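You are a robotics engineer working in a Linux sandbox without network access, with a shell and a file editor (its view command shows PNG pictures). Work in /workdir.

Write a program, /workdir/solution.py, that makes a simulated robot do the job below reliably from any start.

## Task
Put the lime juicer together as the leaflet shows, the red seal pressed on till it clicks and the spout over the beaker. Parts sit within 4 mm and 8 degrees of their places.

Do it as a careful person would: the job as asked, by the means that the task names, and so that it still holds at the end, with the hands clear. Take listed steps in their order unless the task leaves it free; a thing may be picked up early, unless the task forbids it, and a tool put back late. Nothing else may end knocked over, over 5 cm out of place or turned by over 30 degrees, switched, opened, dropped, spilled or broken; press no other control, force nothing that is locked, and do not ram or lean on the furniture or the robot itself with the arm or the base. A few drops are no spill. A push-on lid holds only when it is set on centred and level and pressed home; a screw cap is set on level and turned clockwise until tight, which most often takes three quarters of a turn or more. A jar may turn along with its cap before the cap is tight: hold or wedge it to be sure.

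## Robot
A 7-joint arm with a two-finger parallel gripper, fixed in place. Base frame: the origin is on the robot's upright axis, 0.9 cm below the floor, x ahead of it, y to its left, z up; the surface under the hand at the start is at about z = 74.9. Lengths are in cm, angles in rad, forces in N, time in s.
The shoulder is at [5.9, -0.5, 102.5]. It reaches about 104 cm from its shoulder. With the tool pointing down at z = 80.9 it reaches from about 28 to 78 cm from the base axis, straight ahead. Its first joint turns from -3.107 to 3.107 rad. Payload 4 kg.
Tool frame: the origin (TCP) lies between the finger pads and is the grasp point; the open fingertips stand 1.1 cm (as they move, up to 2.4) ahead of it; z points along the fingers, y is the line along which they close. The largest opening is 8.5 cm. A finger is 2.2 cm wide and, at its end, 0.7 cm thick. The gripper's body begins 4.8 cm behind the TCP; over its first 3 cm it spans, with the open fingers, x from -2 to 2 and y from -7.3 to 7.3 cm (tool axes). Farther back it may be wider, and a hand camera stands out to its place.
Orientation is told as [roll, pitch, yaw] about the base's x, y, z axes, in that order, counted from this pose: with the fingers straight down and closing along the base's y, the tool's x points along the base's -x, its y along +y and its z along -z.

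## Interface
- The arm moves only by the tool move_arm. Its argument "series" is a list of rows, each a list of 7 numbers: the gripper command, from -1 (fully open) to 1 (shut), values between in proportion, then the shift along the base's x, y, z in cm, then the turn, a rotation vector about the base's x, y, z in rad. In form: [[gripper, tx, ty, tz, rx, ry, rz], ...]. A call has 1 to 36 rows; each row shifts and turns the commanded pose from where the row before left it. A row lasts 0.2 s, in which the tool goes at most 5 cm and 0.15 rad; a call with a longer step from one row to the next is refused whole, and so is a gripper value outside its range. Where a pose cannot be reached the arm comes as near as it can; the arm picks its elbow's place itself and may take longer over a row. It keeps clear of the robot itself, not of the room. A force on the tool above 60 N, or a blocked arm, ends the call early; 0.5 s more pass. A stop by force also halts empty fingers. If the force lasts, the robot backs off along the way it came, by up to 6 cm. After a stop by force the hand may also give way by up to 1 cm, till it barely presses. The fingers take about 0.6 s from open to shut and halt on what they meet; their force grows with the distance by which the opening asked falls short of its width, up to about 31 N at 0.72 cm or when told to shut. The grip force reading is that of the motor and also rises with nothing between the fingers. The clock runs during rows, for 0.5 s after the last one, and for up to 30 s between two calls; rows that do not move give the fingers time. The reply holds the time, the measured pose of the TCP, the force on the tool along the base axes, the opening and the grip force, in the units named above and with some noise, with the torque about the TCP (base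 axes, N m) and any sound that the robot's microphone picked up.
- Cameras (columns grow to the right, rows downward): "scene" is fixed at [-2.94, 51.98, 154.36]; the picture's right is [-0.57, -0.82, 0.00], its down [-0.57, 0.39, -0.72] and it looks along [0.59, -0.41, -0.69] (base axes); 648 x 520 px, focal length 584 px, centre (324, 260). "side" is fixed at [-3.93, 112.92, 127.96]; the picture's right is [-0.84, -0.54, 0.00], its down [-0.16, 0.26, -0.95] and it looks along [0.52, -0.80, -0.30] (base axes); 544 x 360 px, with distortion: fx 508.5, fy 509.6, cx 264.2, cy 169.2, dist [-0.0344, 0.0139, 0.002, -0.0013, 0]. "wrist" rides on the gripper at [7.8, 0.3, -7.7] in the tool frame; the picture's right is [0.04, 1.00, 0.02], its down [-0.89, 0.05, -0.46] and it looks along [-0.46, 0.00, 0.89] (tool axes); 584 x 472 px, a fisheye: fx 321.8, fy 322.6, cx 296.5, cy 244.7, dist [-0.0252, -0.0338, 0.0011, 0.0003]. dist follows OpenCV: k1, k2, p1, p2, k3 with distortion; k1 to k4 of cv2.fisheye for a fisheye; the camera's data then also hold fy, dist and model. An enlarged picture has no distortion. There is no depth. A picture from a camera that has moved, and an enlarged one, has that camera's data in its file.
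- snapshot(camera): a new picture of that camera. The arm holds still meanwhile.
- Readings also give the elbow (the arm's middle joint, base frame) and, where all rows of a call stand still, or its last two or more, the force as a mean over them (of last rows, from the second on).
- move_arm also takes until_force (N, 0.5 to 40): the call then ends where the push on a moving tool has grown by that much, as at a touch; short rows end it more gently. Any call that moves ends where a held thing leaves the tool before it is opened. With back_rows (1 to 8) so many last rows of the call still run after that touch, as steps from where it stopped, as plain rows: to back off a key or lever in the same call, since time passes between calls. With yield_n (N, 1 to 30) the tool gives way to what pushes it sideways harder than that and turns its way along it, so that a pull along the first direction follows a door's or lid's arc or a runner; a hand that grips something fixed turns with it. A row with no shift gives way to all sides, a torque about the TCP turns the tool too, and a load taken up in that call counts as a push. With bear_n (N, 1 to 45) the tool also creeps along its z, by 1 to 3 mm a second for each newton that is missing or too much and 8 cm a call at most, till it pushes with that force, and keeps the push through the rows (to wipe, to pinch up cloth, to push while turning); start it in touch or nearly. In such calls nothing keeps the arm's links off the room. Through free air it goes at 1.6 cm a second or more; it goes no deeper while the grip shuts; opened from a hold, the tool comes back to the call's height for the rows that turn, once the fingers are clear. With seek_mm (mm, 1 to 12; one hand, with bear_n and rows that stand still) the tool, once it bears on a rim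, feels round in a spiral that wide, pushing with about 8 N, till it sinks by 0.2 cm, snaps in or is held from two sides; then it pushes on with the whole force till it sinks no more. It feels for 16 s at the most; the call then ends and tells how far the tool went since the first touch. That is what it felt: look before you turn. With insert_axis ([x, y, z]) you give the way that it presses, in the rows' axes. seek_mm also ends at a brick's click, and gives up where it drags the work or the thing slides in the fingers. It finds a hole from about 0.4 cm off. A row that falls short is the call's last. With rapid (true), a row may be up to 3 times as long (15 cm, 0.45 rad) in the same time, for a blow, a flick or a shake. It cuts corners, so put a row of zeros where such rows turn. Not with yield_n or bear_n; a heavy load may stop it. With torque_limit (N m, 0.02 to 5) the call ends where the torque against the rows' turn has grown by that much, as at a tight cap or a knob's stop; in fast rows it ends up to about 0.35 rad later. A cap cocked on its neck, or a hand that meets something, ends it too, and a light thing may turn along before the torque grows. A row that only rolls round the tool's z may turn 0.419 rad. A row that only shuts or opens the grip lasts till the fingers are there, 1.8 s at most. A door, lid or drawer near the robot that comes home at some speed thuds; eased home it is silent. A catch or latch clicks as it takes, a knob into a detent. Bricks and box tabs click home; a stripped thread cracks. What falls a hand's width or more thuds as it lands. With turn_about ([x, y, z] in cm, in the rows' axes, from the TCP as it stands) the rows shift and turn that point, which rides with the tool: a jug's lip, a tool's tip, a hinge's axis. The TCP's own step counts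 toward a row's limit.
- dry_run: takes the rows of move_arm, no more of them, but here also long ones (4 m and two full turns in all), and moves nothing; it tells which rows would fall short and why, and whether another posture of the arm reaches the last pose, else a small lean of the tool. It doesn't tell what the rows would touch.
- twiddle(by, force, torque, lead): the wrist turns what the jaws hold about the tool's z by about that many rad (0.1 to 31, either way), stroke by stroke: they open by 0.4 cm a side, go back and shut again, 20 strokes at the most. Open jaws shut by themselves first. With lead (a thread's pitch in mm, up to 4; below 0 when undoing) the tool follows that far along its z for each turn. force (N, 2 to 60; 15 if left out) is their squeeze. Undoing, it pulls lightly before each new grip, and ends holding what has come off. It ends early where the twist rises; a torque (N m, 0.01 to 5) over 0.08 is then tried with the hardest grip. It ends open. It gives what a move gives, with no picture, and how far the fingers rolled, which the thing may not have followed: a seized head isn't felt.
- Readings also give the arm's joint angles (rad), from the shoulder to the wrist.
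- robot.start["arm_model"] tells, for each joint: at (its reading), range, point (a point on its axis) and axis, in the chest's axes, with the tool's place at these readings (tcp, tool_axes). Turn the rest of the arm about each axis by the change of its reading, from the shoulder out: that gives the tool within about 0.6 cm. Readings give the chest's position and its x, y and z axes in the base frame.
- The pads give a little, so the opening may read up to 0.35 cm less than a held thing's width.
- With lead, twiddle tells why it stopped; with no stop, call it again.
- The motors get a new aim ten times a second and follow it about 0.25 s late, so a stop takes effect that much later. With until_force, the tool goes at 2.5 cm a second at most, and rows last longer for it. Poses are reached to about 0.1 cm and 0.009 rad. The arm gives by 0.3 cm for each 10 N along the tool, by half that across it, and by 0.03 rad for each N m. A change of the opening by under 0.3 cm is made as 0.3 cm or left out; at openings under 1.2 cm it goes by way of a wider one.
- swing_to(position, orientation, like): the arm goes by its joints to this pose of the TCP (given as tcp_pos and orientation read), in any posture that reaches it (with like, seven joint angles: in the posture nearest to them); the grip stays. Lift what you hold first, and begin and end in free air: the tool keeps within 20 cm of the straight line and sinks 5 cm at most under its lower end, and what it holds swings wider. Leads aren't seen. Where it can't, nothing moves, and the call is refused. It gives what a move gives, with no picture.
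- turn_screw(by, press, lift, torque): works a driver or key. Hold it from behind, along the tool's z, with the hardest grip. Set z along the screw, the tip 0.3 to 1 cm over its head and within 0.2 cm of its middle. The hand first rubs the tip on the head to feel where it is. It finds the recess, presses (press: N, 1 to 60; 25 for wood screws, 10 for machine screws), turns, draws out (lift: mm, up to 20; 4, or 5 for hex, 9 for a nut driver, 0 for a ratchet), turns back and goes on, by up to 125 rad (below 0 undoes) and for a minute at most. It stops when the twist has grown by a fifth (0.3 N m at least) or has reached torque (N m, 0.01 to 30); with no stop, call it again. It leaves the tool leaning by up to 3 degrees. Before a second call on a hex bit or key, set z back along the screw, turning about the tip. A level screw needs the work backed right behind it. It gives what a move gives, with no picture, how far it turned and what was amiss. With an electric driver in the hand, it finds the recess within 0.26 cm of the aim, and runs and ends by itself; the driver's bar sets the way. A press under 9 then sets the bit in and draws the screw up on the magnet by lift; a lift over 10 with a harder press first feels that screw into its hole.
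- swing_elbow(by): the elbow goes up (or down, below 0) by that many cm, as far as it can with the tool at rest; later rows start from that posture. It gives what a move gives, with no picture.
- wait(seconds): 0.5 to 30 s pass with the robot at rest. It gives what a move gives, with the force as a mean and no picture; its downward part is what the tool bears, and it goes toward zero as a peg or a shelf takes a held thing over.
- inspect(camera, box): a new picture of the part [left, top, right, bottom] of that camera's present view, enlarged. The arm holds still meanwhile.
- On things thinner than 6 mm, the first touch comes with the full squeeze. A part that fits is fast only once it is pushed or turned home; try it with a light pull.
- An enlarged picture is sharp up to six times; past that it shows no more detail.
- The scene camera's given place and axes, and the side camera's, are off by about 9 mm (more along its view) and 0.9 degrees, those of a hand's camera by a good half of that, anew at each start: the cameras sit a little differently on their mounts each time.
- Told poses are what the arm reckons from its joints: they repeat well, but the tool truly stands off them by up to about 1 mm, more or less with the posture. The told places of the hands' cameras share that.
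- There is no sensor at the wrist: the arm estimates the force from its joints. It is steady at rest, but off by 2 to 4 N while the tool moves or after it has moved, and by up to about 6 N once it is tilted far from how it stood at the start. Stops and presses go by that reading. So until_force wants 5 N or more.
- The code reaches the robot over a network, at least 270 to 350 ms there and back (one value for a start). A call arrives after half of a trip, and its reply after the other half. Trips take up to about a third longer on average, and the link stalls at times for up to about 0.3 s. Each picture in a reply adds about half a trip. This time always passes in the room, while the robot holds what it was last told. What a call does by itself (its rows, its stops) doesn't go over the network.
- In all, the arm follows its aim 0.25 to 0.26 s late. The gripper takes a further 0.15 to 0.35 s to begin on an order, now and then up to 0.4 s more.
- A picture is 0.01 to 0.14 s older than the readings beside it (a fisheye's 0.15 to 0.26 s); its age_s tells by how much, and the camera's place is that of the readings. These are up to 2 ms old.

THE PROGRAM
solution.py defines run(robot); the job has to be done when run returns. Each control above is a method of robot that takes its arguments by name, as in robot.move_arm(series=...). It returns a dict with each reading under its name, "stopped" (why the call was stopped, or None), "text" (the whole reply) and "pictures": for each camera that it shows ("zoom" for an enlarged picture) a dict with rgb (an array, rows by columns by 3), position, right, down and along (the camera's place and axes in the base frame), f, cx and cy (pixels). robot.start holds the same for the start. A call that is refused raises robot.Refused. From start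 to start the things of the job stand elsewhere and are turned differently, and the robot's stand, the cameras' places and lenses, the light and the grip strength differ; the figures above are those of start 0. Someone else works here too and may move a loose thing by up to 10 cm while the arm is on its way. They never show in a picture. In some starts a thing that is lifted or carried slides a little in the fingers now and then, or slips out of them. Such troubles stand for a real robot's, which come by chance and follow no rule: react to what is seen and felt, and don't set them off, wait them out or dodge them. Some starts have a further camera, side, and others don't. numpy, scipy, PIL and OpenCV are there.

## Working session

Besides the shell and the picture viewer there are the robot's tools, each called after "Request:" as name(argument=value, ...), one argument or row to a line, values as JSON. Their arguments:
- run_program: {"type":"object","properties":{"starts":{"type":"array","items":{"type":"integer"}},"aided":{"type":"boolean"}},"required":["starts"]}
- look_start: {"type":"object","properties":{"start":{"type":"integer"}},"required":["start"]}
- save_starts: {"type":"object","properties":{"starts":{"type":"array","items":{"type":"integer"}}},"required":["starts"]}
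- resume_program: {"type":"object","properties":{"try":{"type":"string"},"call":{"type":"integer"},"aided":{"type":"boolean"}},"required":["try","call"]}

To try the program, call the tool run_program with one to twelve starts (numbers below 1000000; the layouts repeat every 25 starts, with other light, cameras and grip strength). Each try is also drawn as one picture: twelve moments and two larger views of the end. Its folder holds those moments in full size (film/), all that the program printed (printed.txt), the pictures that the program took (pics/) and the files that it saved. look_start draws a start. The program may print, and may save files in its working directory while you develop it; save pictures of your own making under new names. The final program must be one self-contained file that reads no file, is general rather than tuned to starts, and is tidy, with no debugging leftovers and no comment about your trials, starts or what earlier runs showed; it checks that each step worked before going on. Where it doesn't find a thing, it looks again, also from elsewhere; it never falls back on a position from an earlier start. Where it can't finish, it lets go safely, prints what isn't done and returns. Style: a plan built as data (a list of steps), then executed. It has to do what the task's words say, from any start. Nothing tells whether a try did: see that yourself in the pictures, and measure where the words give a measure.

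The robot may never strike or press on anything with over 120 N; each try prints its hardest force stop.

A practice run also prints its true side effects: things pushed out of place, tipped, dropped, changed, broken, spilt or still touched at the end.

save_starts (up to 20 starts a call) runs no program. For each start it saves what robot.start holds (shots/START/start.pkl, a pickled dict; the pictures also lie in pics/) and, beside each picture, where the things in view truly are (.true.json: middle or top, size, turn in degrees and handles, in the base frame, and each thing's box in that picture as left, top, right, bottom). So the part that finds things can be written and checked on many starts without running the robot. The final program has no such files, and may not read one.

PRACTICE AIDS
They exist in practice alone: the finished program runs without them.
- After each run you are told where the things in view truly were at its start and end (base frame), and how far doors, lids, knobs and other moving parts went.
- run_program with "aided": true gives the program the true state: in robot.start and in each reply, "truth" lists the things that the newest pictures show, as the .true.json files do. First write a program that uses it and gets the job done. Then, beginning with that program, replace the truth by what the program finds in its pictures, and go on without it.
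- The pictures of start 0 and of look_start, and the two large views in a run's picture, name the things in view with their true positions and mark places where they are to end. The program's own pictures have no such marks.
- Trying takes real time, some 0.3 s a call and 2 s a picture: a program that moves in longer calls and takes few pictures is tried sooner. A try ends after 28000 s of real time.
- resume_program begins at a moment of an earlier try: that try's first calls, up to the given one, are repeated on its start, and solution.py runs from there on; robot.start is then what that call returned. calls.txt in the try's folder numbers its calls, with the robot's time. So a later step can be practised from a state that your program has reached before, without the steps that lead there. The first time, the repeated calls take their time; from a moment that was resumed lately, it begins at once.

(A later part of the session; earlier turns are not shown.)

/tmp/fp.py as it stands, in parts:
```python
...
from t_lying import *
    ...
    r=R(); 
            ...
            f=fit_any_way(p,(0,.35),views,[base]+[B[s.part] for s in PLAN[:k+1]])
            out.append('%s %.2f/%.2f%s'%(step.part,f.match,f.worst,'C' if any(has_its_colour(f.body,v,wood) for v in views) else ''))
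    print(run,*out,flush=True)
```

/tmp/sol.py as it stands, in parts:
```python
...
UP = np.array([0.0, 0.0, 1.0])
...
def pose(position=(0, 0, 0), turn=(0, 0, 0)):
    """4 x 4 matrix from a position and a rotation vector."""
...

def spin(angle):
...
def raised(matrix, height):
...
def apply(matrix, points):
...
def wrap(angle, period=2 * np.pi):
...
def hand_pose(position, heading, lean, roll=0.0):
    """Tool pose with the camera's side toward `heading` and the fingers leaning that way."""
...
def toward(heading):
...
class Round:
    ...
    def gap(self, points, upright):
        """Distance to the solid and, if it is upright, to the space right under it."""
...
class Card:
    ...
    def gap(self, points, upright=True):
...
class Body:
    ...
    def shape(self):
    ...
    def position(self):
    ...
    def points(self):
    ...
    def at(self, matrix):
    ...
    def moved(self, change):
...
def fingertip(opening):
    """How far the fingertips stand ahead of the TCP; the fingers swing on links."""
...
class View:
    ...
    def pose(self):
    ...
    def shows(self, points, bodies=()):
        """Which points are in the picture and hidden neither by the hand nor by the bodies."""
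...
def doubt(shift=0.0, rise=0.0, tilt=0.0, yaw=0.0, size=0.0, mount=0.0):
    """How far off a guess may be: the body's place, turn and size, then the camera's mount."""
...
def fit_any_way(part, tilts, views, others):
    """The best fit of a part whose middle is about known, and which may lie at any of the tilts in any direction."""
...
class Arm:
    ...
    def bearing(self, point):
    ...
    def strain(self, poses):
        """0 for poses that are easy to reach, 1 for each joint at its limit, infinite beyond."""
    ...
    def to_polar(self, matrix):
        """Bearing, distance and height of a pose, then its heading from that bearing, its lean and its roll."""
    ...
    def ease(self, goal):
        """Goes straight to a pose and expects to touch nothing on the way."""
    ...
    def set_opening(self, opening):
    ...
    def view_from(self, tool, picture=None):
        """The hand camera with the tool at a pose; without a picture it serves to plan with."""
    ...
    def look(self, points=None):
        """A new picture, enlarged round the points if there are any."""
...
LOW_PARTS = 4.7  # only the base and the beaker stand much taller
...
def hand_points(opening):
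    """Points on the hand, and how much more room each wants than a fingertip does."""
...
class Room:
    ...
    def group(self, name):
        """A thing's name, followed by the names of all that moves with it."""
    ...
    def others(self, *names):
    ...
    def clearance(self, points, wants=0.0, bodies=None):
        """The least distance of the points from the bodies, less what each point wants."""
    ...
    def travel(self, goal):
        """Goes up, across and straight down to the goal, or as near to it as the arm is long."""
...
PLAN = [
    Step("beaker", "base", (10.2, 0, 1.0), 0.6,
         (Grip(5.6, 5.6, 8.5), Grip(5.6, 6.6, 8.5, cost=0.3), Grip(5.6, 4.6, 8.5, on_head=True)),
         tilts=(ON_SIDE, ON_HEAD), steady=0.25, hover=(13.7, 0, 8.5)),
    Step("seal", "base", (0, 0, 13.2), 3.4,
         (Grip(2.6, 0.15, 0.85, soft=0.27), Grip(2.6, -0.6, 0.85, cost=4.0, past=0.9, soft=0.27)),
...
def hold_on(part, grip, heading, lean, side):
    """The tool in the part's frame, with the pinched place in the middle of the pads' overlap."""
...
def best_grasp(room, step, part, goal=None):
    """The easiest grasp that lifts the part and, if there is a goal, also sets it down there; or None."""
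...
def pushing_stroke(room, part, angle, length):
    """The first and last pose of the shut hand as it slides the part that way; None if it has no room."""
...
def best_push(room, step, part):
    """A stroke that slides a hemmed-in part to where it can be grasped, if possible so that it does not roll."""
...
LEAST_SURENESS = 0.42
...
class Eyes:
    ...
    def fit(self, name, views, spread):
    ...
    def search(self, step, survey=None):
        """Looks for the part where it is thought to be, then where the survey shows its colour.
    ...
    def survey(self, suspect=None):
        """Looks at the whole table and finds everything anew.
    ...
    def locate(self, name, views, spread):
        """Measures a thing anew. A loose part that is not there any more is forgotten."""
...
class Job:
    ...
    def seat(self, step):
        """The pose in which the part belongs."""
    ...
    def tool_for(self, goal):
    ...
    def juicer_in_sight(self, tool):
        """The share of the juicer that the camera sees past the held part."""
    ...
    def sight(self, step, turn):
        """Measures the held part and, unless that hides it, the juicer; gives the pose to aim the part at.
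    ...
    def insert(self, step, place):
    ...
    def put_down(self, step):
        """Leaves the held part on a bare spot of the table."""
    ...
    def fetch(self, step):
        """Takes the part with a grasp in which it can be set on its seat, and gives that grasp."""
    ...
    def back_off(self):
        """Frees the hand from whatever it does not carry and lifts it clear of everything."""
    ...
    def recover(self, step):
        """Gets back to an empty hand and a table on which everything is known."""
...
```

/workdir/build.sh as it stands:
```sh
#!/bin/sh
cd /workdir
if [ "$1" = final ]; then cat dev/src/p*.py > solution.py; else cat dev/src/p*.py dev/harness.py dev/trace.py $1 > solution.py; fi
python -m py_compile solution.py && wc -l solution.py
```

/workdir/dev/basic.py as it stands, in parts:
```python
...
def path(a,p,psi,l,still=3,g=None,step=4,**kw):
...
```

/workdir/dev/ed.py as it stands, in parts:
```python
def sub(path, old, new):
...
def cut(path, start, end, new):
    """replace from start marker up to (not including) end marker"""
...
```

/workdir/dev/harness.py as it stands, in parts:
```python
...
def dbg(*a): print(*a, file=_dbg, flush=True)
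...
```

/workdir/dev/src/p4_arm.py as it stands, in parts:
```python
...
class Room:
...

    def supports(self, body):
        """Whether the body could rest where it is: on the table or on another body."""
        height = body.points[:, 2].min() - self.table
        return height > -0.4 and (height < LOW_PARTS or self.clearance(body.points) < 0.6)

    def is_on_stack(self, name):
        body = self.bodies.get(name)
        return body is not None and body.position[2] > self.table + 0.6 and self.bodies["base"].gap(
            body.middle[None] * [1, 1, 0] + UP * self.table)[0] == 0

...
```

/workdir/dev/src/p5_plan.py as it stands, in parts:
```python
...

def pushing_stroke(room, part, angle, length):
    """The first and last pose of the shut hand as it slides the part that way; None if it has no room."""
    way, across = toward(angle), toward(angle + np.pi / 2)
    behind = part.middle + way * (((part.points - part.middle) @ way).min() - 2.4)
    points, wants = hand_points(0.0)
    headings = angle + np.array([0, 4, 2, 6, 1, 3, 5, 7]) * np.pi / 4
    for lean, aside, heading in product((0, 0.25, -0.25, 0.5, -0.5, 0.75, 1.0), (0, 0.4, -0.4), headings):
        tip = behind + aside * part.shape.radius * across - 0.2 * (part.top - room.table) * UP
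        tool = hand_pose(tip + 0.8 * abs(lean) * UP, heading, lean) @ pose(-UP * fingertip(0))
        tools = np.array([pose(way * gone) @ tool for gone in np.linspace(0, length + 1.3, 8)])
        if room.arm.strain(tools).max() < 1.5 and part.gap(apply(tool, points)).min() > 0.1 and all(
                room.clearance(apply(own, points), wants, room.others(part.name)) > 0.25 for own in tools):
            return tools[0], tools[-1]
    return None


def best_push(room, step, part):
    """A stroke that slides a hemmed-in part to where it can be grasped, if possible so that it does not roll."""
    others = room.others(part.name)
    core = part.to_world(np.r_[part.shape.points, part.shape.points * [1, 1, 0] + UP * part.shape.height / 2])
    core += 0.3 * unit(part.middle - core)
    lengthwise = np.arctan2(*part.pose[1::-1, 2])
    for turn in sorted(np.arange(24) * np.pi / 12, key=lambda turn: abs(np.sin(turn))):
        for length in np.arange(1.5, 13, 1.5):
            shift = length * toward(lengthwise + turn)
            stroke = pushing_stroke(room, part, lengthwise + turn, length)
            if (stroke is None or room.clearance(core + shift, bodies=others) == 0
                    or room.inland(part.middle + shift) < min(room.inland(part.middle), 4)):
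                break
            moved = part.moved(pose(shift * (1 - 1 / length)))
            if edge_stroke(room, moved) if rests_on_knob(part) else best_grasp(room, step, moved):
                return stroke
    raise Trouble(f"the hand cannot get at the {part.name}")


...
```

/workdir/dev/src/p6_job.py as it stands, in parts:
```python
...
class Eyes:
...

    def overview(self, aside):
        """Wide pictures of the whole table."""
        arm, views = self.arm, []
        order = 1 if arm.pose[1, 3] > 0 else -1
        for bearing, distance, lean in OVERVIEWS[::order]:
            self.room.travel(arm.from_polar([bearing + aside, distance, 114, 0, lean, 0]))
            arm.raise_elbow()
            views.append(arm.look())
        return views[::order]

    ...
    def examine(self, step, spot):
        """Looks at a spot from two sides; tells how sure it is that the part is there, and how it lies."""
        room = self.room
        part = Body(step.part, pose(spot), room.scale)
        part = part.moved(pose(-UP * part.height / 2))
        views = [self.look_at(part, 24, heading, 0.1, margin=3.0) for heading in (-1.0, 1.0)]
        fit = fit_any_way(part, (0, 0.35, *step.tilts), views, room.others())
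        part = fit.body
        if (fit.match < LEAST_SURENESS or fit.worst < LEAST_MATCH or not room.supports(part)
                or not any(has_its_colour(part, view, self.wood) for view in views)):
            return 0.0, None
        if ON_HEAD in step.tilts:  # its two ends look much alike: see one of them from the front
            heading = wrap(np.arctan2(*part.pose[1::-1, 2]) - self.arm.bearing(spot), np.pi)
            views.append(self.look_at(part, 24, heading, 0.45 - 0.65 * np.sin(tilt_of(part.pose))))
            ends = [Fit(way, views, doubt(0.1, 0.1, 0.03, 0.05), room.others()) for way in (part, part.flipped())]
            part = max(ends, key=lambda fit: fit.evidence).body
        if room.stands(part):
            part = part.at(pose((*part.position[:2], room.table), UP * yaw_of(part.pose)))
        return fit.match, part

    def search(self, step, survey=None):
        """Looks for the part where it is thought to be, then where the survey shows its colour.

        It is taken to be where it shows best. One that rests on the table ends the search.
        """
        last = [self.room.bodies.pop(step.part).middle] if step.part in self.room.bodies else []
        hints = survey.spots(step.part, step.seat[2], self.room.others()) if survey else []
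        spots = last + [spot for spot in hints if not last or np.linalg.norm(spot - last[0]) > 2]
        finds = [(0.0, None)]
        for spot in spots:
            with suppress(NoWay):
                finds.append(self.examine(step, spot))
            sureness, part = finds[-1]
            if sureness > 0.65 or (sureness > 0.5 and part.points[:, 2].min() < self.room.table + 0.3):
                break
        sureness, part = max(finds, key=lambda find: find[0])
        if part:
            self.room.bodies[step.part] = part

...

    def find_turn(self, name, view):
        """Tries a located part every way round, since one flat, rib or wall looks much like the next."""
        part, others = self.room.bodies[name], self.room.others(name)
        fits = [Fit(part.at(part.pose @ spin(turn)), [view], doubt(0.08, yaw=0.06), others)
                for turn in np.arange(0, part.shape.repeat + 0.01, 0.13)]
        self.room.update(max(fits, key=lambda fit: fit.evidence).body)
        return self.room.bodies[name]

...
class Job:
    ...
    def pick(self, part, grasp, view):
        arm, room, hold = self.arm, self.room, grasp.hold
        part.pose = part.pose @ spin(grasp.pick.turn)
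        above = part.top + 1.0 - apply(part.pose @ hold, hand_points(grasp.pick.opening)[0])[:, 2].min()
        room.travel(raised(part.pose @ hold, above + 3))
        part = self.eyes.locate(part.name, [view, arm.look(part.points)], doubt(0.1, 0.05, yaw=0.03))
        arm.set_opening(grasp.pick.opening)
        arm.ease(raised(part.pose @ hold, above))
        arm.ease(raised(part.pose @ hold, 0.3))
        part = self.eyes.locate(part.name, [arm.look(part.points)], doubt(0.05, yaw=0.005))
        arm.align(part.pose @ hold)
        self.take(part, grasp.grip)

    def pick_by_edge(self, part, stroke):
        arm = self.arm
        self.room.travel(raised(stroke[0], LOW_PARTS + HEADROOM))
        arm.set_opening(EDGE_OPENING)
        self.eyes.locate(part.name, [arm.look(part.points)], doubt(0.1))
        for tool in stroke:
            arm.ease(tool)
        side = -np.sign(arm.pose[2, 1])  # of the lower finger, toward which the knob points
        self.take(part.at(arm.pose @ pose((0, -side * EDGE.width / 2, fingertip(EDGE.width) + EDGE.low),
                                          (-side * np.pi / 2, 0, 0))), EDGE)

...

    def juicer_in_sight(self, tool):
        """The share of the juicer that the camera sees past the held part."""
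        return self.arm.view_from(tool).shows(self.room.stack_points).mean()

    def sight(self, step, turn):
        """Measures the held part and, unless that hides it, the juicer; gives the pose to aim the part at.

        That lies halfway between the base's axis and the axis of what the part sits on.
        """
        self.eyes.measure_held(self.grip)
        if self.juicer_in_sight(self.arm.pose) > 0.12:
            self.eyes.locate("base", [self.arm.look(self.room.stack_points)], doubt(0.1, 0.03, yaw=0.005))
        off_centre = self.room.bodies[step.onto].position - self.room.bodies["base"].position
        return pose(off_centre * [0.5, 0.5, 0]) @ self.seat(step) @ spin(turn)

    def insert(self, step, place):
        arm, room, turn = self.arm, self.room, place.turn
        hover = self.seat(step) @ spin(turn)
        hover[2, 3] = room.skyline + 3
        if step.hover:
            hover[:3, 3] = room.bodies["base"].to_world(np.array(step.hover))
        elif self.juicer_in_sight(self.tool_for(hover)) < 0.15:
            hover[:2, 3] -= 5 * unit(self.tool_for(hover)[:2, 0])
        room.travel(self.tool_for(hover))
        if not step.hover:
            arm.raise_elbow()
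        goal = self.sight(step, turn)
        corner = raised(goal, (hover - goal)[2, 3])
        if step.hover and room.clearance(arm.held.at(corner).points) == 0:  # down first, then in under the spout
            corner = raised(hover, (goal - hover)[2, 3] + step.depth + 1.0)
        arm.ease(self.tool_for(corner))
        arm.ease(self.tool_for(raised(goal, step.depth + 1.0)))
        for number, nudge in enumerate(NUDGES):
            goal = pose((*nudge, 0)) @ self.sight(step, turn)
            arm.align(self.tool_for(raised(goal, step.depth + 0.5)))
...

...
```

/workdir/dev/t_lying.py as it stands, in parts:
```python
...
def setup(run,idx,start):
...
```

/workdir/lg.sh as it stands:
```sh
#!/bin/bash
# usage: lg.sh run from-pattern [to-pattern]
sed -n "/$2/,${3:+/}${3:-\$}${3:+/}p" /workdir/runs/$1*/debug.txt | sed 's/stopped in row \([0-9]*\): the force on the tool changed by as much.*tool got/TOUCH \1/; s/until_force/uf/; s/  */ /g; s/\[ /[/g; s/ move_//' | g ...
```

```bash
cd /workdir && python - <<'E'
s=open('/tmp/fp.py').read()
s=s.replace("""            out.append('%s %.2f/%.2f%s'%(step.part,""","""            sunk=lambda b,O: np.mean(np.min([o.gap(b.points+.4*UP) for o in O],0)==0)
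            O=[base]+[B[s.part] for s in PLAN[:k]]; t=fit_any_way(B[name],(0,.35),views,O); tr.append('%s %.2f/%.2f s%.2f'%(name,t.match,t.worst,sunk(t.body,O)))
            out.append('%s s%.2f %.2f/%.2f%s'%(step.part,sunk(f.body,O+[B[name]]),""").replace("out=[]","out=[]; tr=[]").replace("print(run,*out,flush=True)","print('F',*out); print('T',*tr,flush=True)")
open('/tmp/fp.py','w').write(s)
E
(python /tmp/fp.py 027_start136 027_start137 027_start140 > /tmp/c1.txt & python /tmp/fp.py 027_start142 027_start144 027_start146 > /tmp/c2.txt; wait); sort /tmp/c1.txt /tmp/c2.txt
```

```text
F seal s0.00 0.00/0.00C bowl s0.32 0.46/0.46C sieve s0.09 0.35/0.33C coupling s0.06 0.44/0.24C cone s0.15 0.45/0.42 guard s0.52 0.56/0.46C lid s0.15 0.35/0.30
F seal s0.00 0.00/0.00C bowl s0.34 0.46/0.46C sieve s0.13 0.34/0.34C coupling s0.05 0.46/0.29C cone s0.04 0.39/0.39 guard s0.49 0.68/0.61C lid s0.15 0.31/0.25
F seal s0.07 0.41/0.45C bowl s0.25 0.47/0.46C sieve s0.10 0.41/0.39C coupling s0.14 0.47/0.46 cone s0.12 0.44/0.45 guard s0.59 0.78/0.79C lid s0.00 0.44/0.41
F seal s0.13 0.42/0.47C bowl s0.41 0.52/0.52C sieve s0.12 0.37/0.33C coupling s0.07 0.53/0.45C cone s0.07 0.45/0.45 guard s0.50 0.57/0.43C lid s0.07 0.38/0.31
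F seal s0.13 0.50/0.53C bowl s0.43 0.46/0.47C sieve s0.05 0.33/0.21C coupling s0.07 0.46/0.36C cone s0.09 0.38/0.39 guard s0.38 0.50/0.47C lid s0.00 0.40/0.41
F seal s0.15 0.43/0.47C bowl s0.42 0.50/0.50C sieve s0.09 0.35/0.30C coupling s0.07 0.51/0.38C cone s0.12 0.41/0.40 guard s0.42 0.56/0.49C lid s0.13 0.39/0.36
T beaker 0.69/0.67 s0.01 seal 0.76/0.74 s0.01 bowl 0.71/0.70 s0.00 sieve 0.56/0.42 s0.00 coupling 0.80/0.75 s0.08 cone 0.54/0.45 s0.00 guard 0.58/0.47 s0.02
T beaker 0.76/0.75 s0.00 seal 0.84/0.84 s0.00 bowl 0.76/0.75 s0.00 sieve 0.61/0.53 s0.00 coupling 0.85/0.83 s0.04 cone 0.66/0.66 s0.00 guard 0.65/0.62 s0.00
T beaker 0.76/0.76 s0.00 seal 0.77/0.77 s0.00 bowl 0.62/0.62 s0.00 sieve 0.65/0.65 s0.00 coupling 0.70/0.63 s0.05 cone 0.47/0.48 s0.00 guard 0.57/0.55 s0.03
T beaker 0.79/0.79 s0.00 seal 0.77/0.75 s0.00 bowl 0.64/0.62 s0.00 sieve 0.60/0.47 s0.00 coupling 0.82/0.82 s0.04 cone 0.61/0.57 s0.00 guard 0.59/0.53 s0.00
T beaker 0.81/0.81 s0.00 seal 0.81/0.82 s0.00 bowl 0.72/0.72 s0.00 sieve 0.71/0.71 s0.00 coupling 0.85/0.82 s0.04 cone 0.64/0.62 s0.00 guard 0.70/0.68 s0.00
T beaker 0.86/0.85 s0.00 seal 0.88/0.89 s0.00 bowl 0.67/0.63 s0.00 sieve 0.74/0.71 s0.00 coupling 0.82/0.81 s0.08 cone 0.67/0.65 s0.00 guard 0.64/0.58 s0.05
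```

```bash
cd /workdir && python - <<'E'
import sys; sys.path.insert(0,'dev')
from ed import *
cut(p4,'    def supports(self','    def is_on_stack','''    def altitude(self, body):
        return body.points[:, 2].min() - self.table

    def supports(self, body):
        """Whether the body could rest where it is: on the table or on another body, but not sunk into it."""
        sunk = np.min([other.gap(body.points + 0.4 * UP) for other in self.others()], 0) == 0
        return (self.altitude(body) > -0.4 and sunk.mean() < 0.2
                and (self.altitude(body) < LOW_PARTS or self.clearance(body.points) < 0.6))

''')
sub(p6,'''        part = fit.body
        if (fit.match < LEAST_SURENESS or''','''        part = fit.body
        sureness = fit.match - 0.14 * (room.altitude(part) > LOW_PARTS)  # on the juicer, more edges fit by chance
        if (sureness < LEAST_SURENESS or''')
sub(p6,'        return fit.match, part\n','        return sureness, part\n')
sub(p6,'part.points[:, 2].min() < self.room.table + 0.3','self.room.altitude(part) < 0.3')
E
cat > /tmp/d.py <<'E'
import sys; sys.path.insert(0,'/workdir/dev')
from t_lying import *
V,L,arm,room,part=setup('030_start133',45,133)
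step=[s for s in PLAN if s.part==part.name][0]
part=room.bodies['seal']=part.at(pose((*part.position[:2],room.table))); b=room.bodies['base']
print((part.position-b.position),np.hypot(*(part.position-b.position)[:2])/b.scale)
grip=step.grips[0]; h=np.arctan2(*(b.position-part.position)[1::-1])
for lean in (.6,.75,.9,1.05):
  for dh in (0,-.5,.5,-1,1):
    tool=part.pose@spin(h+dh-np.pi/2)@hold_on(part,grip,np.pi/2,lean,0); P,W=hand_points(3.2); c=apply(tool,P); g=b.gap(c)-W
    print(lean,dh,arm.strain(tool).round(1),arm.strain(raised(tool,19)).round(1),'low %.2f'%((c[:,2]-W).min()-room.table),'base %.2f'%g.min(),P[g.argmin()],'all %.2f'%room.clearance(c,W,room.others('seal')))
E
python /tmp/d.py
```

```text
[-7.728  0.014  0.   ] 8.172373480001134
0.6 0 [inf] [0.7] low 0.19 base -0.09 [ 6.94  -0.733 -7.2  ] all -0.09
0.6 -0.5 [inf] [0.] low 0.19 base -0.60 [ 6.94 -2.2  -7.2 ] all -0.60
0.6 0.5 [inf] [0.] low 0.19 base -0.60 [ 6.94  2.2  -7.2 ] all -0.60
0.6 -1 [1.1] [0.] low 0.19 base -0.60 [ 5.72 -2.2  -7.2 ] all -0.60
0.6 1 [0.4] [0.1] low 0.19 base -0.60 [ 5.72  2.2  -7.2 ] all -0.60
0.75 0 [inf] [inf] low 0.18 base 0.15 [1.1   1.6   2.357] all 0.15
0.75 -0.5 [inf] [inf] low 0.18 base 0.00 [-0.22  -2.32   2.357] all 0.00
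0.75 0.5 [inf] [0.3] low 0.18 base 0.00 [0.22  1.6   2.357] all 0.00
0.75 -1 [inf] [0.1] low 0.18 base -0.34 [ 6.94 -2.2  -7.2 ] all -0.34
0.75 1 [0.7] [0.2] low 0.18 base -0.34 [ 6.94  2.2  -7.2 ] all -0.34
0.9 0 [inf] [inf] low 0.18 base 0.28 [1.1   1.6   2.357] all -0.05
0.9 -0.5 [inf] [inf] low 0.18 base 0.00 [-0.22  -2.32   2.357] all -0.60
0.9 0.5 [inf] [inf] low 0.18 base 0.00 [0.22  1.6   2.357] all 0.00
0.9 -1 [inf] [0.6] low 0.18 base -0.15 [ 1.95  -3.8   -1.393] all -0.15
0.9 1 [1.1] [0.3] low 0.18 base -0.15 [ 1.95   3.067 -1.393] all -0.15
1.05 0 [inf] [inf] low 0.17 base 0.40 [1.1   1.6   2.357] all -0.60
1.05 -0.5 [inf] [inf] low 0.17 base 0.00 [-0.22  -2.32   2.357] all -0.60
1.05 0.5 [inf] [inf] low 0.17 base 0.00 [0.66  1.6   2.357] all 0.00
1.05 -1 [inf] [1.2] low 0.17 base -0.07 [ 1.95  -3.8   -1.393] all -0.60
1.05 1 [1.3] [0.5] low 0.17 base -0.07 [ 1.95   3.8   -1.393] all -0.15
```

```bash
cd /workdir && python - <<'E'
import sys; sys.path.insert(0,'dev')
from ed import *
cut(p5,'def pushing_stroke','def best_push','''def pushing_stroke(room, part, angle, length):
    """The first and last pose of the shut hand as it slides the part that way; None if it has no room."""
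    way, across = toward(angle), toward(angle + np.pi / 2)
    behind = part.middle + way * (((part.points - part.middle) @ way).min() - 2.4) - 0.2 * (part.top - room.table) * UP
    points, wants = hand_points(0.0)
    headings = angle + np.array([0, 4, 2, 6, 1, 3, 5, 7]) * np.pi / 4
    shifts = np.array([pose(way * gone) for gone in np.linspace(0, length + 1.3, 8)])
    for roll, lean, heading in product((0, 0.55, -0.55), (0, 0.25, -0.25, 0.5, -0.5, 0.75), headings):
        tool = hand_pose((0, 0, 0), heading, lean, roll) @ pose(-UP * fingertip(0))
        tool = pose(behind - UP * apply(tool, points)[:, 2].min()) @ tool
        if room.arm.strain(shifts @ tool).max() > 1.5:
            continue
        for aside in (0, 0.45, -0.45):
            tools = shifts @ pose(aside * part.shape.radius * across) @ tool
            if part.gap(apply(tools[0], points)).min() > 0.1 and all(
                    room.clearance(apply(own, points), wants, room.others(part.name)) > 0.25 for own in tools):
                return tools[0], tools[-1]
    return None


''')
E
cat > /tmp/d.py <<'E'
import sys; sys.path.insert(0,'/workdir/dev')
from t_lying import *
V,L,arm,room,part=setup('030_start133',45,133)
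room.outline=cv2.convexHull(np.float32(np.concatenate([b.points[:,:2] for b in room.others()])))
step=[s for s in PLAN if s.part==part.name][0]
part=room.bodies['seal']=part.at(pose((*part.position[:2],room.table))); t=time.time()
a,b=best_push(room,step,part); print(arm.to_polar(a),(b-a)[:3,3],time.time()-t)
E
python /tmp/d.py; (timeout 500 python dev/t_cover.py seal 0 70 > /tmp/c1.txt &  timeout 500 python dev/t_cover.py coupling 0 70 > /tmp/c2.txt; wait); cat /tmp/c1.txt /tmp/c2.txt
```

```text
[-0.233 50.628 76.71  -2.909 -0.5   -0.55 ] [0.  7.3 0. ] 28.717697381973267
15 NO WAY [ 70.8 -16.2  75.1] dist 67 head 0.2 inland 0.6 {'base': 1.3, 'beaker': 2.4} 8s
seal {'direct': 57, 'stand': 7, 'push': 5, 'NO WAY': 1}
17 NO WAY [84.2 -6.7 75.1] dist 78 head -2.5 inland -2.7 {'base': 1.3, 'beaker': 2.7, 'bowl': 3.8} 5s
4 NO WAY [ 72.3 -22.7  75.4] dist 70 head 3.0 inland 9.6 {'base': 1.6, 'beaker': 3.6, 'bowl': 2.4, 'sieve': 2.4} 8s
18 NO WAY [81.  -2.5 74.3] dist 75 head -1.0 inland -0.6 {'base': 1.4, 'beaker': 2.5} 6s
4 NO WAY [ 73.3 -12.7  75.4] dist 68 head 1.3 inland 7.0 {'base': 0.3, 'bowl': 1.1, 'sieve': 1.1} 8s
coupling {'push': 18, 'stand': 30, 'lay': 18, 'NO WAY': 4}
```

```bash
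cd /workdir && cat dev/slipstat.py | head -30; python - <<'E'
import glob,re,numpy as np
for f in sorted(glob.glob('/workdir/runs/0*/debug.txt')):
    r=f.split('/')[3]
    if r[:3] not in ('015','016','019','020','021','027','028'): continue
    L=open(f).read().split('\n')
    if any(l.startswith('DROP') for l in L): continue
    base=[l for l in L if l.startswith("T {'name': 'juicer base'")]
    if not base: continue
    c=eval(base[0][2:]); y=np.radians(c['yaw']); ax=np.array(c['centre'][:2])-3.5*np.array([np.cos(y),np.sin(y)]); z0=c['foot_top_z'][0]
    for i,l in enumerate(L):
        if 'slipped out' in l:
            m=re.search(r' t [\d.]+ \[([^\]]*)\]',L[i-1]); p=np.array(m.group(1).split(),float)
            print(r[:3]+r[9:],l.split()[3],'d%.0f h%.0f'%(np.hypot(*(p[:2]-ax)),p[2]-z0),end=' | ')
E
```

```text
import re,glob,sys
for d in sorted(sum([glob.glob('/workdir/runs/%s*/debug.txt'%r) for r in sys.argv[1:]],[])):
    L=open(d).read().split('\n')
    for i,l in enumerate(L):
        if 'TROUBLE' in l and 'slipped' in l and not any(x.startswith('DROP') for x in L[i-3:i]):
            m=re.search(r't ([\d.]+) (\[.*?\])',L[i-1])
            out=next((x for x in L[i:i+400] if '| truth' in x),'')
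            tab=next((x for x in L if x.startswith('>> find base')),'')
            z=re.findall(r'[-\d.]+',tab)
            print(d.split('/')[3][:3],d.split('start')[1][:3],l.split()[3],m.group(1),re.sub(' +',' ',m.group(2)),'->',re.sub(' +',' ',out.partition('| truth')[2]))
016103 bowl d29 h15 | 016103 bowl d23 h24 | 019105 seal d16 h21 | 019111 guard d47 h15 | 019111 lid d42 h6 | 019114 lid d41 h7 | 019114 lid d41 h6 | 019114 lid d41 h15 | 019117 bowl d34 h21 | 019117 sieve d36 h6 | 020113 beaker d15 h19 | 020113 beaker d24 h11 | 020114 bowl d30 h9 | 020114 sieve d22 h24 | 020114 guard d16 h27 | 020114 lid d21 h28 | 020114 lid d27 h25 | 020117 bowl d34 h16 | 020125 sieve d44 h15 | 020125 sieve d44 h15 | 020127 seal d11 h22 | 020128 sieve d17 h23 | 027135 lid d23 h28 | 027139 coupling d22 h24 | 027143 guard d29 h28 | 027143 guard d13 h28 | 027145 beaker d10 h15 | 027145 beaker d9 h22 | 027145 beaker d16 h11 | 027145 sieve d30 h23 | 
```

```bash
cd /workdir && cat > dev/exp_near.py <<'E'
# ---- experiment: let small parts fall beside or onto the base, then let the job fetch them
def _run(robot):
    job = Job(robot); arm, room, eyes = job.arm, job.room, job.eyes
    for _ in range(3):
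        try: eyes.survey(); break
        except Trouble: job.back_off()
    rng = np.random.default_rng(int(room.table * 1000))
    for step in [s for s in PLAN if s.part in ('coupling', 'seal')]:
        for r in (8.4, 3.5):
            try:
                if not arm.held: grasp = job.fetch(step)
                base = room.bodies['base']; goal = job.seat(step) @ spin(grasp.place.turn)
                goal[:3, 3] = base.position + base.scale * (r * toward(arm.bearing(base.position) + np.pi + rng.normal() * .9) + UP * 15)
                room.travel(job.tool_for(raised(goal, 4))); arm.ease(job.tool_for(raised(goal, -1))); arm.held = None; arm.set_opening(arm.opening + .8)
            except (Trouble, KeyError) as e: print('setup', step.part, str(e)[:60])
            for k in range(3):
                try:
                    job.recover(step); dbg('DROP', step.part, r)
                    grasp = job.fetch(step); print(step.part, 'fetched from', r, 'attempt', k); break
                except Trouble as e: print(step.part, str(e)[:60])
        if arm.held: job.put_down(step)
E
./build.sh dev/exp_near.py
```

```text
2107 solution.py
```

Request:
run_program(
  starts=[133,136,142,146],
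  aided=true,
)

```text
start 133: the program ran to its end; ended at 996 s after 355 calls; force stops 0; side effects: none; picture: runs/031_start133/film.png
truly, at the start (base frame, cm): juicer base middle [63.3, -10.0, 81.6], turned -110.0 degrees; juice beaker middle [46.6, -14.9, 77.8], turned -35.0 degrees; juice bowl middle [53.1, 16.1, 75.7], turned 144.0 degrees; pulp sieve middle [83.3, -30.9, 75.2], turned -21.0 degrees; drive coupling middle [79.0, -9.5, 75.2], turned 9.0 degrees; reamer cone middle [46.9, -1.3, 75.9], turned 9.0 degrees; splash guard middle [69.2, 21.3, 76.1], turned 121.0 degrees; juicer lid middle [54.6, -31.0, 75.4], turned 77.0 degrees; shaft seal middle [42.9, -10.4, 74.2], turned -160.0 degrees
truly, at the end (base frame, cm): juicer base middle [63.1, -3.8, 81.6], turned -107.0 degrees; juice beaker middle [46.6, -14.9, 77.8], turned -35.0 degrees; juice bowl middle [53.1, 16.1, 75.7], turned 144.0 degrees; pulp sieve middle [83.3, -30.9, 75.2], turned -21.0 degrees; drive coupling middle [56.9, 1.9, 74.7], turned -17.0 degrees; reamer cone middle [46.9, -1.3, 75.9], turned 9.0 degrees; splash guard middle [69.2, 21.3, 76.1], turned 121.0 degrees; juicer lid middle [54.6, -31.0, 75.4], turned 77.0 degrees; shaft seal middle [42.9, -10.4, 74.2], turned -160.0 degrees
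setup seal the seal is not where it was
seal the seal is not where it was
seal the seal is not where it was
seal the seal is not where it was
setup seal the seal is not found
seal the seal is not where it was
seal the seal is not where it was
seal the seal is not where it was
coupling the hand cannot get at the coupling
coupling the hand cannot get at the coupling
coupling the hand cannot get at the coupling
setup coupling the hand cannot get at the coupling
coupling the hand cannot get at the coupling
coupling the hand cannot get at the coupling
coupling the hand cannot get at the coupling

start 136: the program ran to its end; ended at 714 s after 260 calls; force stops 0; side effects: none; picture: runs/031_start136/film.png
truly, at the start (base frame, cm): juicer base middle [56.2, 2.1, 81.9], turned -102.0 degrees; juice beaker middle [44.1, -13.7, 77.8], turned 91.0 degrees; juice bowl middle [60.8, 19.6, 75.7], turned 173.0 degrees; pulp sieve middle [64.3, -29.6, 75.1], turned -38.0 degrees; drive coupling middle [49.2, 18.2, 75.2], turned -121.0 degrees; reamer cone middle [34.2, -10.3, 75.8], turned 37.0 degrees; splash guard middle [37.0, -31.5, 76.1], turned 75.0 degrees; juicer lid middle [38.1, 42.5, 75.3], turned 129.0 degrees; shaft seal middle [55.2, 33.3, 74.0], turned -55.0 degrees
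truly, at the end (base frame, cm): juicer base middle [56.2, 2.1, 81.9], turned -102.0 degrees; juice beaker middle [44.1, -13.7, 77.8], turned 91.0 degrees; juice bowl middle [60.8, 19.6, 75.7], turned 173.0 degrees; pulp sieve middle [64.3, -29.6, 75.1], turned -38.0 degrees; drive coupling middle [52.0, -24.0, 75.2], turned 0.0 degrees; reamer cone middle [34.2, -10.3, 75.8], turned 37.0 degrees; splash guard middle [37.0, -31.5, 76.1], turned 75.0 degrees; juicer lid middle [38.1, 42.5, 75.3], turned 129.0 degrees; shaft seal middle [56.0, -14.0, 74.0], turned -87.0 degrees
seal fetched from 8.4 attempt 0
seal fetched from 3.5 attempt 0
coupling fetched from 8.4 attempt 0
coupling fetched from 3.5 attempt 0

start 142: the program ran to its end; ended at 656 s after 259 calls; force stops 0; side effects: none; picture: runs/031_start142/film.png
truly, at the start (base frame, cm): juicer base middle [76.3, 0.6, 82.1], turned -81.0 degrees; juice beaker middle [43.7, 14.3, 78.3], turned -146.0 degrees; juice bowl middle [62.7, 37.2, 76.2], turned 91.0 degrees; pulp sieve middle [44.5, 29.6, 75.7], turned -108.0 degrees; drive coupling middle [64.3, -11.8, 75.8], turned -123.0 degrees; reamer cone middle [47.4, 6.7, 76.4], turned -169.0 degrees; splash guard middle [54.2, -3.3, 76.6], turned 151.0 degrees; juicer lid middle [62.3, -31.7, 75.9], turned 84.0 degrees; shaft seal middle [40.6, 7.7, 74.7], turned -68.0 degrees
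truly, at the end (base frame, cm): juicer base middle [76.3, 0.6, 82.1], turned -81.0 degrees; juice beaker middle [52.1, 18.3, 78.3], turned -147.0 degrees; juice bowl middle [62.7, 37.2, 76.2], turned 91.0 degrees; pulp sieve middle [44.5, 29.6, 75.7], turned -108.0 degrees; drive coupling middle [56.0, -16.1, 75.8], turned 165.0 degrees; reamer cone middle [47.4, 6.7, 76.4], turned -169.0 degrees; splash guard middle [54.2, -3.3, 76.6], turned 151.0 degrees; juicer lid middle [62.3, -31.7, 75.9], turned 84.0 degrees; shaft seal middle [58.0, 8.0, 74.7], turned 53.0 degrees
seal fetched from 8.4 attempt 0
seal fetched from 3.5 attempt 0
coupling fetched from 8.4 attempt 0
coupling fetched from 3.5 attempt 0

start 146: the program ran to its end; ended at 802 s after 291 calls; force stops 0; side effects: none; picture: runs/031_start146/film.png
truly, at the start (base frame, cm): juicer base middle [71.8, -4.0, 81.3], turned 35.0 degrees; juice beaker middle [62.7, -24.8, 77.3], turned 123.0 degrees; juice bowl middle [58.9, -42.8, 75.2], turned -80.0 degrees; pulp sieve middle [74.3, 18.2, 74.7], turned 84.0 degrees; drive coupling middle [48.3, -16.9, 74.7], turned -67.0 degrees; reamer cone middle [52.1, 7.8, 75.4], turned 17.0 degrees; splash guard middle [80.2, -28.7, 75.6], turned 44.0 degrees; juicer lid middle [55.1, 24.5, 74.9], turned 157.0 degrees; shaft seal middle [45.4, 5.5, 73.6], turned 8.0 degrees
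truly, at the end (base frame, cm): juicer base middle [71.8, -4.0, 81.3], turned 35.0 degrees; juice beaker middle [62.7, -24.8, 77.3], turned 123.0 degrees; juice bowl middle [58.9, -42.8, 75.2], turned -80.0 degrees; pulp sieve middle [74.3, 18.2, 74.7], turned 84.0 degrees; drive coupling middle [68.1, -2.8, 86.6], turned 95.0 degrees; reamer cone middle [52.1, 7.8, 75.4], turned 17.0 degrees; splash guard middle [80.2, -28.7, 75.6], turned 44.0 degrees; juicer lid middle [55.1, 24.5, 74.9], turned 157.0 degrees; shaft seal middle [56.0, -14.0, 73.6], turned -119.0 degrees; leaflet middle [97.6, 17.2, 86.6], turned -87.0 degrees
seal fetched from 8.4 attempt 0
seal fetched from 3.5 attempt 0
coupling fetched from 8.4 attempt 0
coupling the coupling is not found
coupling the coupling is not found
coupling the coupling is not found
```

```bash
cd /workdir && W=200 ./lg.sh 031_start133 'survey' 'fetch coupling' | grep -v '^ #\|>> find [a-z]* 0.[5-9]' | head -60
```

```text
>> survey cpu 1
FIT leaflet find_leaflet<find_base<survey views [0, 1, 2, 3, 4] m 0.75/0.71 n 93 d [1.26 0.49 0. ] rot [0. 0. -0.2] 
FIT base calibrate<find_base views [5] m 0.83/0.83 n 598 d [0.16 -0.23 -0.04] rot [0. 0. 0.1] | vs truth [0.55 -0.32 -0.3 ] yaw 0.0
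FIT base calibrate<find_base views [6] m 0.86/0.86 n 485 d [-0.09 -0.5 0.08] rot [0. 0. 0.4] | vs truth [0.29 -0.59 -0.19] yaw 0.3
FIT base calibrate<find_base views [7] m 0.11/0.12 n 551 d [-0.8 -1.1 -0.14] rot [0. 0. 4.1] | vs truth [-0.05 -7.45 -0.41] yaw 1.0
!! TROUBLE the base is not where it was
>> survey cpu 8
FIT leaflet find_leaflet<find_base<survey views [12, 11, 10, 9, 8] m 0.79/0.64 n 111 d [1.36 0.37 0. ] rot [0. 0. -0.2] 
FIT base calibrate<find_base views [13] m 0.83/0.83 n 598 d [0.15 -0.19 -0.02] rot [0. 0. 0.1] | vs truth [0.45 -0.25 -0.26] yaw 0.6
FIT base calibrate<find_base views [14] m 0.86/0.86 n 485 d [-0.07 -0.5 0.08] rot [0. 0. 0.4] | vs truth [0.23 -0.56 -0.16] yaw 0.9
FIT base calibrate<find_base views [15] m 0.80/0.80 n 623 d [-0.68 -0.31 -0.09] rot [0. 0. 0.6] | vs truth [-0.39 -0.38 -0.32] yaw 1.0
FIT base calibrate<find_base views [16] m 0.77/0.77 n 549 d [0.12 -0.21 -0.09] rot [0. 0. 0.] | vs truth [0.41 -0.27 -0.33] yaw 0.5
FIT base calibrate<find_base views [17] m 0.85/0.85 n 459 d [0.2 0.22 0.09] rot [0. 0. 0.2] | vs truth [0.5 0.15 -0.14] yaw 0.7
FIT base calibrate<find_base views [18] m 0.74/0.74 n 506 d [-0.27 0.41 -0.2 ] rot [0. 0. -0.1] | vs truth [0.02 0.35 -0.43] yaw 0.4
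FIT base calibrate<find_base views [13, 14, 15, 16, 17, 18] m 0.79/0.76 n 3224 d [-0.3 0. 0.23] rot [0. 0. -0.1] | vs truth [-0. -0.06 -0.01] yaw 0.4
FIT base calibrate<find_base views [13, 14, 15, 16, 17, 18] m 0.80/0.78 n 3212 d [-0. 0. 0.] rot [0. 0. -0.] | vs truth [-0. -0.06 -0.01] yaw 0.4
FIT leaflet find_leaflet<find_base<survey views [12, 11, 10, 9, 8] m 0.78/0.71 n 112 d [1.09 0.07 0. ] rot [0. 0. -0.2] 
>> fetch seal cpu 31
FIT seal locate<fetch views [19] m 0.81/0.82 n 86 d [-0.05 -0.05 0. ] rot [0. 0. 0.] | vs truth [0.02 -0.03 -0.01]
>> find_turn | vs truth [0.02 -0.03 -0.01]
>> best_grasp cost 1.14 Grip(width=2.6, low=0.15, high=0.85, offset=0.0, cost=0.0, heading=1.5707963267948966, past=inf, soft=0.27, on_head=False) lean 0.00 pick [0.7 3.93 4.5 ] place [0.45 0.26 4.5 ]
>> pick cpu 31
FIT seal locate<pick views [19, 20] m 0.81/0.82 n 90 d [-0. 0. 0.02] rot [0. 0. 0.] | vs truth [0.02 -0.03 0.01]
FIT seal locate<pick views [21] m 0.00/0.00 n 0 d [0. 0. 0.] rot [0. 0. 0.] | vs truth [0.02 -0.03 0.01]
!! TROUBLE the seal is not where it was
>> recover seal cpu 32
>> survey cpu 32
FIT base is_in_place<survey views [26, 25, 24, 23, 22] m 0.72/0.66 n 2264 d [0.05 -0.02 -0. ] rot [0. 0. 0.1] | vs truth [0.05 -0.08 -0.01] yaw 0.5
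>> spots [[0.2, 0.0, 0.6], [2.2, 2.8, 12.4], [19.0, 16.5, 0.6], [20.0, 11.5, 12.4]]
>> fit_any_way views [27, 28] from [42.99 -10.39 74.12] m 0.78/0.72 middle [42.92 -10.43 74.06] tilt 2 | truth [42.9, -10.4, 74.2] tilt 0
>> examine middle [42.91 -10.44 74.12] tilt 0 | truth [42.9, -10.4, 74.2] tilt 0
DROP seal 8.4
>> fetch seal cpu 49
FIT seal locate<fetch views [29] m 0.86/0.87 n 80 d [0.04 0. 0. ] rot [0. 0. -0.] | vs truth [0.05 -0.03 -0.01]
>> find_turn | vs truth [0.05 -0.03 -0.01]
>> best_grasp cost 1.18 Grip(width=2.6, low=0.15, high=0.85, offset=0.0, cost=0.0, heading=1.5707963267948966, past=inf, soft=0.27, on_head=False) lean 0.00 pick [0.73 6.02 4.5 ] place [0.45 0.26 4.5 
>> pick cpu 50
FIT seal locate<pick views [29, 30] m 0.87/0.87 n 80 d [0. 0. 0.02] rot [0. 0. -0.] | vs truth [0.05 -0.03 0.01]
FIT seal locate<pick views [31] m 0.00/0.00 n 0 d [0. 0. 0.] rot [0. 0. 0.] | vs truth [0.05 -0.03 0.01]
!! TROUBLE the seal is not where it was
>> recover seal cpu 50
>> survey cpu 50
FIT base is_in_place<survey views [36, 35, 34, 33, 32] m 0.72/0.67 n 2271 d [0.05 -0.01 0.02] rot [0. 0. 0.2] | vs truth [0.05 -0.08 0.02] yaw 0.5
>> spots [[0.2, 0.3, 0.6], [2.2, 2.8, 12.4], [19.0, 16.5, 0.6], [20.0, 11.8, 12.4]]
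>> fit_any_way views [37, 38] from [42.99 -10.38 74.12] m 0.85/0.83 middle [42.94 -10.44 74.07] tilt 1 | truth [42.9, -10.4, 74.2] tilt 0
>> examine middle [42.94 -10.45 74.12] tilt 0 | truth [42.9, -10.4, 74.2] tilt 0
DROP seal 8.4
>> fetch seal cpu 66
FIT seal locate<fetch views [39] m 0.87/0.87 n 80 d [0.01 0.03 0. ] rot [0. 0. -0.] | vs truth [0.05 -0.01 -0.01]
>> find_turn | vs truth [0.05 -0.01 -0.01]
>> best_grasp cost 1.20 Grip(width=2.6, low=0.15, high=0.85, offset=0.0, cost=0.0, heading=1.5707963267948966, past=inf, soft=0.27, on_head=False) lean 0.00 pick [0.75 3.93 4.5 ] place [0.45 0.26 4.5 
>> pick cpu 67
FIT seal locate<pick views [39, 40] m 0.87/0.87 n 80 d [0. 0. 0.01] rot [0. 0. 0.] | vs truth [0.05 -0.01 0.01]
FIT seal locate<pick views [41] m 0.00/0.00 n 0 d [0. 0. 0.] rot [0. 0. 0.] | vs truth [0.05 -0.01 0.01]
!! TROUBLE the seal is not where it was
>> recover seal cpu 67
>> survey cpu 67
FIT base is_in_place<survey views [46, 45, 44, 43, 42] m 0.72/0.65 n 2274 d [0.04 -0.02 0.02] rot [0. 0. 0.2] | vs truth [0.03 -0.08 0.01] yaw 0.5
>> spots [[0.2, 0.3, 0.6], [2.2, 2.8, 12.4], [19.0, 16.5, 0.6], [20.0, 11.5, 12.4]]
>> fit_any_way views [47, 48] from [42.99 -10.38 74.12] m 0.86/0.84 middle [42.94 -10.42 74.12] tilt 1 | truth [42.9, -10.4, 74.2] tilt 0
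```

```bash
cd /workdir && python - <<'E'
import sys; sys.path.insert(0,'dev')
from ed import *
sub(p6,'''        part = self.eyes.locate(part.name, [arm.look(part.points)], doubt(0.05, yaw=0.005))
''','''        if self.eyes.in_sight(part.name, arm.pose) > 0.3:
            part = self.eyes.locate(part.name, [arm.look(part.points)], doubt(0.05, yaw=0.005))
''')
cut(p6,'    def juicer_in_sight','    def sight(self','')
sub(p6,'self.juicer_in_sight(self.arm.pose)','self.eyes.in_sight("base", self.arm.pose)')
sub(p6,'self.juicer_in_sight(self.tool_for(hover))','self.eyes.in_sight("base", self.tool_for(hover))')
sub(p6,'''    def overview(self, aside):''','''    def in_sight(self, name, tool):
        """The share of a thing that the camera sees past the hand, the held part and all other things."""
        group = self.room.group(name)
        points = np.concatenate([self.room.bodies[member].points for member in group])
        return self.arm.view_from(tool).shows(points, self.room.others(*group)).mean()

    def overview(self, aside):''')
E
grep -n 'fit_any_way' runs/031_start133/debug.txt | tail -8 | head -3 | cut -c1-170
cat > /tmp/d.py <<'E'
import sys,re; sys.path.insert(0,'/workdir/dev')
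from t_lying import *
i=[int(re.search(r'views \[(\d+)',l).group(1)) for l in open('/workdir/runs/031_start133/debug.txt') if 'fit_any_way' in l][-1]
V,L,arm,room,part=setup('031_start133',i,133)
room.outline=cv2.convexHull(np.float32(np.concatenate([b.points[:,:2] for b in room.others()])))
step=[s for s in PLAN if s.part==part.name][0]; b=room.bodies['base']
print(part.middle,part.pose[:3,2],b.position,b.gap(part.points).min())
lw=np.arctan2(*part.pose[1::-1,2])
for turn in np.arange(24)*np.pi/12:
    print('%.0f'%np.degrees(wrap(lw+turn)),[(int(pushing_stroke(room,part,lw+turn,l) is not None),int(room.clearance(part.points+l*toward(lw+turn),bodies=room.others(part.name))>0),int(best_grasp(room,step,part.moved(pose(toward(lw+turn)*(l-1)))) is not None)) for l in (1.5,4.5,7.5,10.5)])
E
python /tmp/d.py
```

```text
252:>> fit_any_way views [67, 68] from [ 42.99 -10.38  74.12] m 0.85/0.82 middle [ 42.93 -10.44  74.06] tilt 1 | truth [42.9, -10.4, 74.2] tilt 0
292:>> fit_any_way views [77, 78] from [ 42.98 -10.38  74.12] m 0.85/0.83 middle [ 42.93 -10.44  74.05] tilt 1 | truth [42.9, -10.4, 74.2] tilt 0
350:>> fit_any_way views [90, 91] from [56.69  2.41 75.21] m 0.77/0.75 middle [56.92  1.84 74.66] tilt 91 | truth [56.9, 1.9, 74.7] tilt 90
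[56.946  1.847 74.813] [-0.293 -0.955 -0.038] [64.107 -0.563 73.694] 0.01893993413876783
-107 [(0, 1, 0), (0, 1, 0), (0, 1, 0), (0, 1, 0)]
-92 [(0, 0, 0), (0, 0, 0), (0, 1, 0), (0, 1, 0)]
-77 [(0, 0, 0), (0, 0, 0), (0, 0, 0), (0, 0, 0)]
-62 [(0, 0, 0), (0, 0, 0), (0, 0, 0), (0, 0, 0)]
-47 [(0, 0, 0), (0, 0, 0), (0, 0, 0), (0, 0, 0)]
-32 [(0, 0, 0), (0, 0, 0), (0, 0, 0), (0, 0, 0)]
-17 [(1, 0, 0), (0, 0, 0), (0, 0, 0), (0, 0, 0)]
-2 [(1, 0, 0), (0, 0, 0), (0, 0, 0), (0, 0, 0)]
13 [(1, 0, 0), (0, 0, 0), (0, 0, 0), (0, 0, 0)]
28 [(1, 0, 0), (0, 0, 0), (0, 0, 0), (0, 0, 0)]
43 [(1, 0, 0), (0, 0, 0), (0, 0, 0), (0, 1, 1)]
58 [(0, 0, 0), (0, 0, 0), (0, 1, 0), (0, 1, 0)]
73 [(0, 1, 0), (0, 1, 0), (0, 1, 0), (0, 0, 0)]
88 [(0, 1, 0), (0, 1, 0), (0, 0, 0), (0, 0, 0)]
103 [(0, 1, 0), (0, 1, 0), (0, 0, 0), (0, 0, 0)]
118 [(0, 1, 0), (0, 1, 0), (0, 0, 0), (0, 0, 0)]
133 [(0, 1, 0), (0, 1, 0), (0, 1, 1), (0, 0, 1)]
148 [(0, 1, 0), (0, 1, 0), (0, 1, 1), (0, 1, 1)]
163 [(0, 1, 0), (0, 1, 0), (0, 1, 1), (0, 1, 1)]
178 [(0, 1, 0), (0, 1, 0), (0, 0, 1), (0, 0, 0)]
-167 [(0, 1, 0), (0, 1, 0), (0, 0, 0), (0, 0, 0)]
-152 [(0, 1, 0), (0, 1, 0), (0, 0, 0), (0, 0, 0)]
-137 [(0, 1, 0), (0, 1, 0), (0, 1, 0), (0, 1, 0)]
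-122 [(0, 1, 0), (0, 1, 0), (0, 1, 1), (0, 1, 1)]
```

```bash
cd /workdir && python - <<'E'
import sys; sys.path.insert(0,'dev')
from ed import *
sub(p6,'''        if self.eyes.in_sight(part.name, arm.pose) > 0.3:
            part = self.eyes.locate(part.name, [arm.look(part.points)], doubt(0.05, yaw=0.005))
''','''        part = self.eyes.glance(part, doubt(0.05, yaw=0.005))
''')
s=open(p6).read(); old='self.eyes.locate(part.name, [arm.look(part.points)], doubt(0.1))'; print(s.count(old)); open(p6,'w').write(s.replace(old,'self.eyes.glance(part, doubt(0.1))'))
sub(p6,'''    def find_turn(self''','''    def glance(self, part, spread):
        """Locates a part from where the hand is, unless something hides it from there."""
        if self.in_sight(part.name, self.arm.pose) < 0.3:
            return part
        return self.locate(part.name, [self.arm.look(part.points)], spread)

    def find_turn(self''')
E
./build.sh; sed -n '/def _best_route/,/def viewpoint/p' dev/src/p4_arm.py; sed -n '/def viewpoint/,/best, best_cost = None/p' dev/src/p4_arm.py
```

```text
2
2094 solution.py
    def _best_route(self, goal):
        """The lowest way with room to spare. On a long way, an empty hand stays above everything."""
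        arm, points = self.arm, self.arm.bulk()
        floor = self.table
        if np.hypot(*(arm.pose - goal)[:2, 3]) > 6:
            floor = self.table + LOW_PARTS if arm.held else self.skyline
        best, best_room = None, -np.inf
        lowest = (max if arm.held else min)(arm.pose[2, 3], goal[2, 3])
        for height in np.arange(lowest, max(lowest, self.table + 38) + 1, 2.0):
            for distance in (99, 62, 50, 42):
                legs = self._route(goal, height, distance)
                across = legs[0][-1:] + legs[1] + legs[2] + legs[3]
                if not across:
                    return legs
                if arm.held and distance < 99 and min(self.inland(matrix[:3, 3]) for matrix in across) < 2:
                    break
                clouds = np.array([apply(matrix, points) for matrix in across])
                room = min(clouds[..., 2].min() - floor, HEADROOM)
                if room <= best_room + 0.05:
                    break
                room = min(room, *map(self.clearance, clouds)) - 0.5 * np.isinf(arm.strain(across)).any()
                if room >= HEADROOM:
                    return legs
                if room > best_room + 0.05:
                    best, best_room = legs, room
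        if best_room < 0.5:
            raise NoWay("no free way for the hand")
        return best

    def travel(self, goal):
        """Goes up, across and straight down to the goal, or as near to it as the arm is long."""
        for _ in range(3):
            legs = [leg for leg in self._best_route(goal) if leg]
            stopped = self.arm.follow([matrix for leg in legs for matrix in leg + leg[-1:]], rest=1)
            if stopped == "out of reach":
                self.arm.raise_elbow()
            elif stopped:
                raise Trouble(stopped)
            elif self.arm.error(self.arm.drawn_in(goal)) < 0.8:
                return self.arm.lift_elbow()
        raise Trouble("the arm does not reach its goal")

    def viewpoint(self, body, target, distance, heading=None, lean=0.25, margin=3.5):
    def viewpoint(self, body, target, distance, heading=None, lean=0.25, margin=3.5):
        """A free tool pose, near the one asked for, from which the camera sees the body's point `target`."""
        arm = self.arm
        heading = arm.to_polar(arm.pose)[3] * 0.6 if heading is None else heading
        options = np.stack(np.meshgrid(np.arange(-2.4, 2.5, 0.4), np.arange(-0.2, 0.9, 0.15),
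                                       distance + np.array([-4, 0, 3, 6, 10, 15]), [0.1, 0.3, 0.5]), -1).reshape(-1, 4)
        poses = []
        for turn, slant, away, aside in options:
            spot = LENS + away * np.array([-np.sin(aside), 0, np.cos(aside)])
            poses.append(hand_pose(target, arm.bearing(target) + turn, slant) @ pose(-spot))
        costs = abs(options - [heading, lean, distance, 0.4]) @ [0.6, 1.5, 0.08, 1.5] + 0.5 * arm.strain(poses)
        points, marks, others = arm.bulk(), body.points[::12], self.others(body.name)
        best, best_cost = None, np.inf
```

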